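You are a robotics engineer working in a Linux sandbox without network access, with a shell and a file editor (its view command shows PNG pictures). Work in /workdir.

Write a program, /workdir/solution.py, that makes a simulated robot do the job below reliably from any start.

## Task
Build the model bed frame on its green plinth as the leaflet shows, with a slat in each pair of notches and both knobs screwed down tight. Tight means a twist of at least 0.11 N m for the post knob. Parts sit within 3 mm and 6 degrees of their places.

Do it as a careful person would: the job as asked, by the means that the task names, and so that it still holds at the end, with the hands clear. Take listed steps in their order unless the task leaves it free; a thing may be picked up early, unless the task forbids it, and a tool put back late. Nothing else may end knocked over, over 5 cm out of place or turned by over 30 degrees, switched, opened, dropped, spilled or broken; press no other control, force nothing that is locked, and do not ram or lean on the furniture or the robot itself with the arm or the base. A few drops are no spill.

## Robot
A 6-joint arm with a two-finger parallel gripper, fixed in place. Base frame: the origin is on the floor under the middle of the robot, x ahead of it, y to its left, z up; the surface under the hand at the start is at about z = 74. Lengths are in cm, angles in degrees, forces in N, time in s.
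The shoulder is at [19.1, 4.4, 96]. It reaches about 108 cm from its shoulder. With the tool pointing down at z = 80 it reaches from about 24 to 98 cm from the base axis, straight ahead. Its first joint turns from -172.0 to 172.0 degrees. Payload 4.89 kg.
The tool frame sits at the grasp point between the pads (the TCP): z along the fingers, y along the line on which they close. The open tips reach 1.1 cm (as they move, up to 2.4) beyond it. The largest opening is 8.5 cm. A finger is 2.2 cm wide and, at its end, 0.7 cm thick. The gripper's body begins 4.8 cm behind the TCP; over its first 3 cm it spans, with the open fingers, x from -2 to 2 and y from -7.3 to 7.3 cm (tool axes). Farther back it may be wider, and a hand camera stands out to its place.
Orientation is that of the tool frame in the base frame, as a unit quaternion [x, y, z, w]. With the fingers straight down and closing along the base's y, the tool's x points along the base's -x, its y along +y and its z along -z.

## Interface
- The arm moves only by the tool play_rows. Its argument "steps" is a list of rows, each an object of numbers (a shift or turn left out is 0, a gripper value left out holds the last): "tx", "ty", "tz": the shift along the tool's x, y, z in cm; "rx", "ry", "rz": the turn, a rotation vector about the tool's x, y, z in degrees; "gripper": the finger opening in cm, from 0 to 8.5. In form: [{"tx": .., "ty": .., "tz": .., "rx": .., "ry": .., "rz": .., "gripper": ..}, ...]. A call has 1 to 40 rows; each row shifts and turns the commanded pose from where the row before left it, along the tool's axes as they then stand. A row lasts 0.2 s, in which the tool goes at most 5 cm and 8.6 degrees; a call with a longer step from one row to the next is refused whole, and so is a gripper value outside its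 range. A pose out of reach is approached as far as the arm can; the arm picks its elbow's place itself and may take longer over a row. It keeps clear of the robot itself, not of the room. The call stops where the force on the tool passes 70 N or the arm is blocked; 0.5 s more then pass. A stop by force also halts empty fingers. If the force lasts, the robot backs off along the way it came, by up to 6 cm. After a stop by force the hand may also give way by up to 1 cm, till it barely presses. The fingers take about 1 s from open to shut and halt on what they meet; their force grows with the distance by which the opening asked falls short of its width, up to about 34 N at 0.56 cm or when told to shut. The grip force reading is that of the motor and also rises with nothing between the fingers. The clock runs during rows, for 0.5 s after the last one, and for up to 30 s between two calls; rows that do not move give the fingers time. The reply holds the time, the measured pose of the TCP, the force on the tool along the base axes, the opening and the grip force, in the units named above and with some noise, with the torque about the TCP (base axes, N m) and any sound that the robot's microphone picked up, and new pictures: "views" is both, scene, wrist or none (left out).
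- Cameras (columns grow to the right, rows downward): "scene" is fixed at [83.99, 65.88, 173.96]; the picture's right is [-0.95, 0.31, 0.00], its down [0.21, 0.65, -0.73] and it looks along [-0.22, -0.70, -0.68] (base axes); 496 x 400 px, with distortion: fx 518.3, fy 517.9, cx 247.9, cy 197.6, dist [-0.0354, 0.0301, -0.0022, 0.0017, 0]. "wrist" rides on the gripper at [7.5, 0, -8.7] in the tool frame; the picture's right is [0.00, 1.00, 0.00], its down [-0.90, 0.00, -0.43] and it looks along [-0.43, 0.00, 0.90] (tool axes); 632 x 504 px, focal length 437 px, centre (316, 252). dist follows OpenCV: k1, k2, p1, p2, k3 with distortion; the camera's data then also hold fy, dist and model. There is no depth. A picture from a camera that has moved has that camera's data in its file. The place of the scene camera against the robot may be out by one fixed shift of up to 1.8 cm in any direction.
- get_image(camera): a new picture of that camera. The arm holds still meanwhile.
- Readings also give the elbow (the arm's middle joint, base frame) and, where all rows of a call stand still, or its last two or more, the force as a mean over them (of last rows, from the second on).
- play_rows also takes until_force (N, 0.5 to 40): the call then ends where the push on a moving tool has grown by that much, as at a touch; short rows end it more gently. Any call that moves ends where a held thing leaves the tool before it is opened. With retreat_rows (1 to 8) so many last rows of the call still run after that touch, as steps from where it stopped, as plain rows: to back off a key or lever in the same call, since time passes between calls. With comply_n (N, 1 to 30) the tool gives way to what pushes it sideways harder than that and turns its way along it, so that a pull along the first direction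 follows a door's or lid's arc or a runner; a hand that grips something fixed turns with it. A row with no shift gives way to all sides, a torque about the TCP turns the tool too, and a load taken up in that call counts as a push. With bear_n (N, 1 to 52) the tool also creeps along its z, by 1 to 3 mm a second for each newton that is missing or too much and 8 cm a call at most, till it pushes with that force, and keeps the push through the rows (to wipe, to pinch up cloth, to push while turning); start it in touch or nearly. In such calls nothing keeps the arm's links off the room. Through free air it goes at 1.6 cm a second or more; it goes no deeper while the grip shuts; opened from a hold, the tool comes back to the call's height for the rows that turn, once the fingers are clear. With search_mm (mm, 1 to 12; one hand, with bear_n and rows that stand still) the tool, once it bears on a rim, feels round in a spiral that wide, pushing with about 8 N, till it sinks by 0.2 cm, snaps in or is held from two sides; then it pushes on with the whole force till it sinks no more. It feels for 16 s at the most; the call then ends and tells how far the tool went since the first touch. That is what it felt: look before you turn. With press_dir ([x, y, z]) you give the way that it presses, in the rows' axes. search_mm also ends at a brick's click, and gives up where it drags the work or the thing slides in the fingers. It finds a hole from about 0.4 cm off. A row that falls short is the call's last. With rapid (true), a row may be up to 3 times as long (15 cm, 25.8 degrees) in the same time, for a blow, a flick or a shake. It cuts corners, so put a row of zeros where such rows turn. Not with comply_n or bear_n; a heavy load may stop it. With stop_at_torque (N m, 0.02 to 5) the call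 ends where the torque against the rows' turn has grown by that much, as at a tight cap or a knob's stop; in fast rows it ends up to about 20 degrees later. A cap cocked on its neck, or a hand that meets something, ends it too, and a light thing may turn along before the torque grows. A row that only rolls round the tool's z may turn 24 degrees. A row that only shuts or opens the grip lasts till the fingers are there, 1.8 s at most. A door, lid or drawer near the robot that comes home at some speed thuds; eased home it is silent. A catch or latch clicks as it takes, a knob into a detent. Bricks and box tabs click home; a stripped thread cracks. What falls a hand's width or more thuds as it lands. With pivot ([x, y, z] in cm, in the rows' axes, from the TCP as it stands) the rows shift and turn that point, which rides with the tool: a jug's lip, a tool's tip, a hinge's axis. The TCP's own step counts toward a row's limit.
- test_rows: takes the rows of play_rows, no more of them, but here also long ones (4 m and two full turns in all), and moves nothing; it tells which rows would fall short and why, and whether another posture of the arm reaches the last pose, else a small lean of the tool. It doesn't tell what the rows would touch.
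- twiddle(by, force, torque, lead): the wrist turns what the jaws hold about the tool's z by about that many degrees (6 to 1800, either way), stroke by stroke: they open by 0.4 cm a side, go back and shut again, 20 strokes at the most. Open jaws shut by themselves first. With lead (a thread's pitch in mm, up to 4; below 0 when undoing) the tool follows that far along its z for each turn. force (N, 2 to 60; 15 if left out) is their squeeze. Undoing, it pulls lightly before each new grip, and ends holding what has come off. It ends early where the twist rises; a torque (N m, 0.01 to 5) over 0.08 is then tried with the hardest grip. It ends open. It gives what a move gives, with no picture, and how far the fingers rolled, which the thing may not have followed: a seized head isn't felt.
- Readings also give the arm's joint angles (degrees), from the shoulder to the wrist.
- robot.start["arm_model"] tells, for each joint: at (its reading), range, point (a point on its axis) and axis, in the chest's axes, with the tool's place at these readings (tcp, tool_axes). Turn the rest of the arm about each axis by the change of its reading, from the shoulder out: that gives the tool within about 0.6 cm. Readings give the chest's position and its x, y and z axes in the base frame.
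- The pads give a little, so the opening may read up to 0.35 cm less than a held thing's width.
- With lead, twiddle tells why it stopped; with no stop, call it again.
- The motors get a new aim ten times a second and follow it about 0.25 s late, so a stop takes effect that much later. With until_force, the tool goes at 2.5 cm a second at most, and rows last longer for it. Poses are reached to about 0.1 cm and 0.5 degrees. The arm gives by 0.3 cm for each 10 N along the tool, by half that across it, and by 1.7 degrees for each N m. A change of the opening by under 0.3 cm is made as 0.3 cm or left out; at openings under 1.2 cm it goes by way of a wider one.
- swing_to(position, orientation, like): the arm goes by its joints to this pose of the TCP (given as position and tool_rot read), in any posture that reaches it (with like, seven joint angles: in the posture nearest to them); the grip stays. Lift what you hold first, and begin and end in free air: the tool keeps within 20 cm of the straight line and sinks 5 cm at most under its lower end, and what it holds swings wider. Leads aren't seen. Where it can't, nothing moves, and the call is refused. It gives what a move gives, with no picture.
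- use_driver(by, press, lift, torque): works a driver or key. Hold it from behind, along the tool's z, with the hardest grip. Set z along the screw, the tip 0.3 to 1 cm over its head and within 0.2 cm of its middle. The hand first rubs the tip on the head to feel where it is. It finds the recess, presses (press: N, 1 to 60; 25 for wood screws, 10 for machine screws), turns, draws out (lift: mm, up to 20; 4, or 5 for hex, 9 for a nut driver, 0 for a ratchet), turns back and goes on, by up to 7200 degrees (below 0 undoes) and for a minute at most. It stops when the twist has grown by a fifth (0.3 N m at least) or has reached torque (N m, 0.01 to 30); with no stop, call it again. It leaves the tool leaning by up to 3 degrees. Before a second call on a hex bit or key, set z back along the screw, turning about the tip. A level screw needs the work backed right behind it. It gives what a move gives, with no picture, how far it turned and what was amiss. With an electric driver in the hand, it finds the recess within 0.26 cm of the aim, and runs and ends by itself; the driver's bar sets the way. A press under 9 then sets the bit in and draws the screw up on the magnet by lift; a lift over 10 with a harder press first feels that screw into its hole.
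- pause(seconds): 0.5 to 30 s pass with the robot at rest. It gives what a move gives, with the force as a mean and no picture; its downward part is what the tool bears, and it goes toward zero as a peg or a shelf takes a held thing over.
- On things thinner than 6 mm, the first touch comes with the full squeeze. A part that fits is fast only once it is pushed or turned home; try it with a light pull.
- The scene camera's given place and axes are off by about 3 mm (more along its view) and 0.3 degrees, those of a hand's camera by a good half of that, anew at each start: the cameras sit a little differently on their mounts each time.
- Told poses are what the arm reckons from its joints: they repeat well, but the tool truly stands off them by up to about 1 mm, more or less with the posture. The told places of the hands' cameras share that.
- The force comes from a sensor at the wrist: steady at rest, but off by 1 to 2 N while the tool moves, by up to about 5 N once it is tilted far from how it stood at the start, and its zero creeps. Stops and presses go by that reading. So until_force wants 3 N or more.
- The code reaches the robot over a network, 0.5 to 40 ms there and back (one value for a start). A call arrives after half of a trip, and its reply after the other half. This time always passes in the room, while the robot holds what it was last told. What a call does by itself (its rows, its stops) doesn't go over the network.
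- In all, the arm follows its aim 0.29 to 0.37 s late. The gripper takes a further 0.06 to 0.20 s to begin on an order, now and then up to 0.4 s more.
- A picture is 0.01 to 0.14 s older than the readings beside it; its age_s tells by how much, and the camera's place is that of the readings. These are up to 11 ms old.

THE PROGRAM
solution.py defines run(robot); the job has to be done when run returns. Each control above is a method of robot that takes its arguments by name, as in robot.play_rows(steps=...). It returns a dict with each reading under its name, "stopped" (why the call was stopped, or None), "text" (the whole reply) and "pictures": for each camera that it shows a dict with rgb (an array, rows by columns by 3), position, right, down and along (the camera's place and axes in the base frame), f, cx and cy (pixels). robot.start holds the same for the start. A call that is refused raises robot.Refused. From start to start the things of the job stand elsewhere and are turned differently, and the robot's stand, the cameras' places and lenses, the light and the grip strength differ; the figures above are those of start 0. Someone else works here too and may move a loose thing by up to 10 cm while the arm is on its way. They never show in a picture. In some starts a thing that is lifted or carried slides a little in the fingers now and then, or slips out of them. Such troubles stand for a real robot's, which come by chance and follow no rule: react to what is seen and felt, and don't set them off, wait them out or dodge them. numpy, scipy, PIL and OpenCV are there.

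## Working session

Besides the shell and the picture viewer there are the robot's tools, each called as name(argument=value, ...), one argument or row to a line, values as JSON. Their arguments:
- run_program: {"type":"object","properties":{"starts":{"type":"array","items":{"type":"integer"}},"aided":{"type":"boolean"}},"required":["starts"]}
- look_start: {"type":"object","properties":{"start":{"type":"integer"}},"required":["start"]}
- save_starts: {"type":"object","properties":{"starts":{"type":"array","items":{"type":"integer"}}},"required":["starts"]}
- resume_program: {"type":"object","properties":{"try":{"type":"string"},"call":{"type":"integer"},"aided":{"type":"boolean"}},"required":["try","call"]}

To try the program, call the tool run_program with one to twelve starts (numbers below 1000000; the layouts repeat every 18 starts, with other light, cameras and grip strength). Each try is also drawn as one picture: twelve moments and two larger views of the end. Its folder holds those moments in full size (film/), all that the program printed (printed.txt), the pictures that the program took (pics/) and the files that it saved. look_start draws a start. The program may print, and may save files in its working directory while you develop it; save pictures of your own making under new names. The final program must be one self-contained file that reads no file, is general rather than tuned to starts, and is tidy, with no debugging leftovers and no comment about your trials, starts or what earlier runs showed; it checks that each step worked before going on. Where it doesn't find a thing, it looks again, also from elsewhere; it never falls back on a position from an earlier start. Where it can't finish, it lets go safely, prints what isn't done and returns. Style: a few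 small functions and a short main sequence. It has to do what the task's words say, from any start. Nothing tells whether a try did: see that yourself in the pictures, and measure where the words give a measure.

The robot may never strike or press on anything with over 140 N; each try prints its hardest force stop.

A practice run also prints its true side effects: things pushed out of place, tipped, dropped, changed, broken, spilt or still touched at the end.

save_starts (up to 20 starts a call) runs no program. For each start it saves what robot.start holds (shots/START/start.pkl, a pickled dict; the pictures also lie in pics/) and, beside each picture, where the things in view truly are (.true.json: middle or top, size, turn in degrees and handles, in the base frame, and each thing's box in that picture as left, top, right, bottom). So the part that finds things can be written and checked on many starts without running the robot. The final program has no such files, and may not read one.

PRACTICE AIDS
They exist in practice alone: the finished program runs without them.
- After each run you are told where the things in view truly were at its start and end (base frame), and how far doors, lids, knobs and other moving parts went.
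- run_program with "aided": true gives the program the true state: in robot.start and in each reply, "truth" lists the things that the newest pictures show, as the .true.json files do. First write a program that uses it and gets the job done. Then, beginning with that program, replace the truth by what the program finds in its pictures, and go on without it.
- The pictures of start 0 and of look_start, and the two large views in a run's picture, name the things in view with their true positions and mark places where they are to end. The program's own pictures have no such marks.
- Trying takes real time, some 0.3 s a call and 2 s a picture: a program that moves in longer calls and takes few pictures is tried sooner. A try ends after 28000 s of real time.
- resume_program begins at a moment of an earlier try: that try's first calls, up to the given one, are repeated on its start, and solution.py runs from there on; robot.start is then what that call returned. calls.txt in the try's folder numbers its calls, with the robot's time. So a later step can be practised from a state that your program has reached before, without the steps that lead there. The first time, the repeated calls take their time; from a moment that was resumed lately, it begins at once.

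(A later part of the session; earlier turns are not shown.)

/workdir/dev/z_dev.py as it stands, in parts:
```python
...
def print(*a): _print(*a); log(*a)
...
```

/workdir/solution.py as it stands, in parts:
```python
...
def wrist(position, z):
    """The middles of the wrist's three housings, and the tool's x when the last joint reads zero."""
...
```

View /workdir/runs/051_start127/film.png

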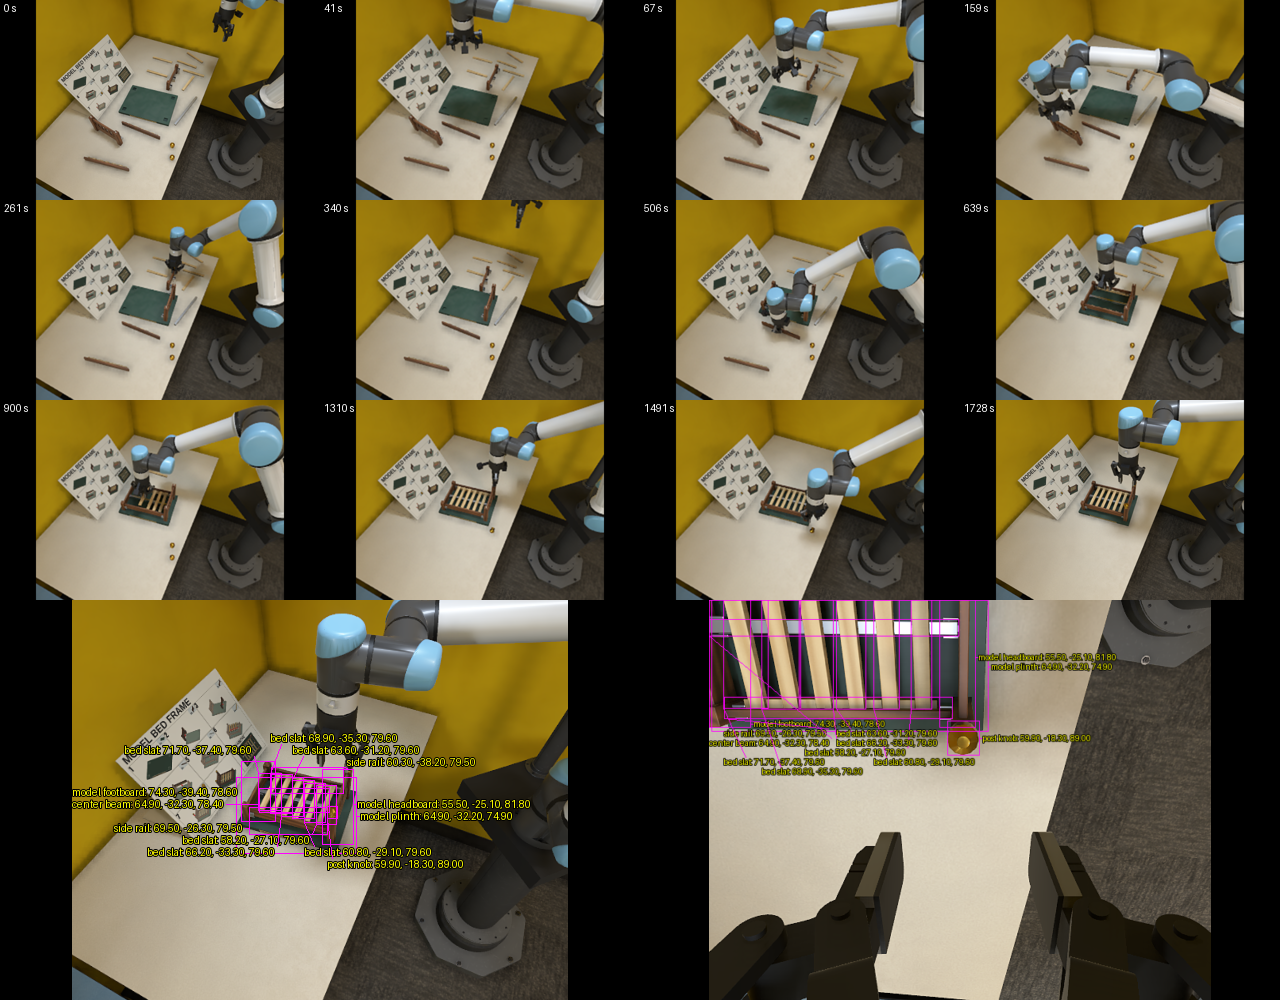

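```bash
cd /workdir/runs/051_start127; cmp solution.py /workdir/solution.py && echo same; ls pics | grep png | tail -8; python3 -c "
from PIL import Image
import glob
fs=['film/09_1310s.png','film/10_1491s.png','film/11_1728s.png']
W=Image.new('RGB',(1500,1000))
for i,f in enumerate(fs):
    im=Image.open(f).convert('RGB'); print(im.size)
    W.paste(im.crop((150,110,330,270)).resize((500,444),Image.LANCZOS),(500*i,0))
ps=sorted(glob.glob('pics/*wrist.png'))[-6:]
for i,f in enumerate(ps):
    W.paste(Image.open(f).convert('RGB').resize((348,277)),(500*(i%3),445+277*(i//3)))
W.save('/tmp/check127.png')
"
```

```text
same
450_wrist.png
452_wrist.png
456_wrist.png
458_wrist.png
464_wrist.png
473_wrist.png
487_wrist.png
489_wrist.png
(640, 400)
(640, 400)
(640, 400)
```

View /tmp/check127.png

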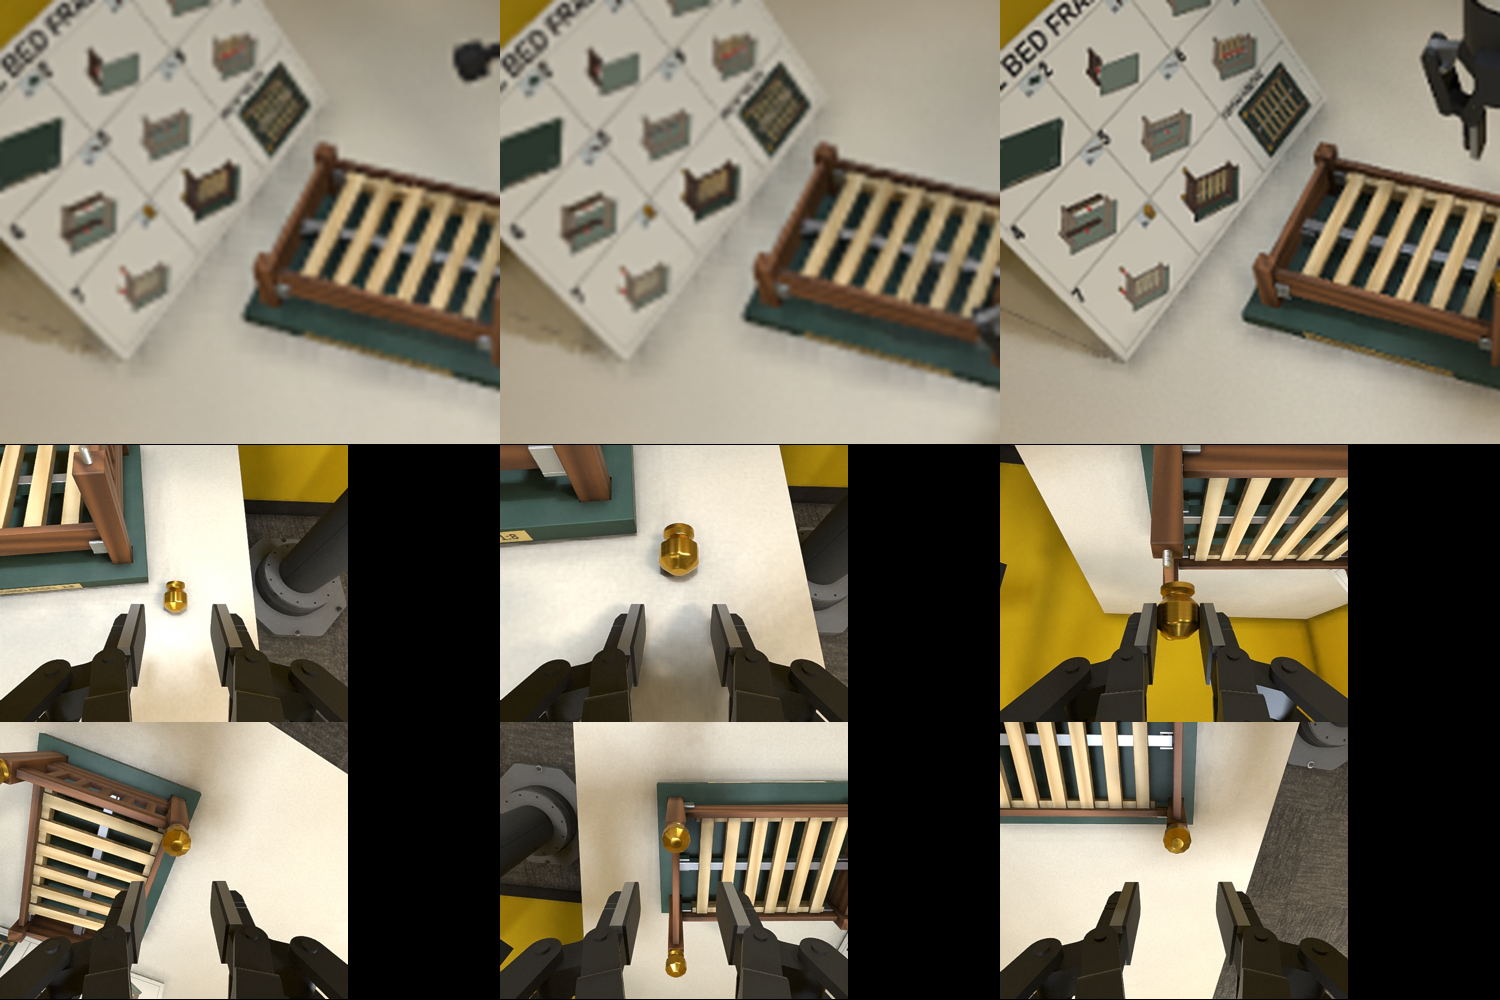

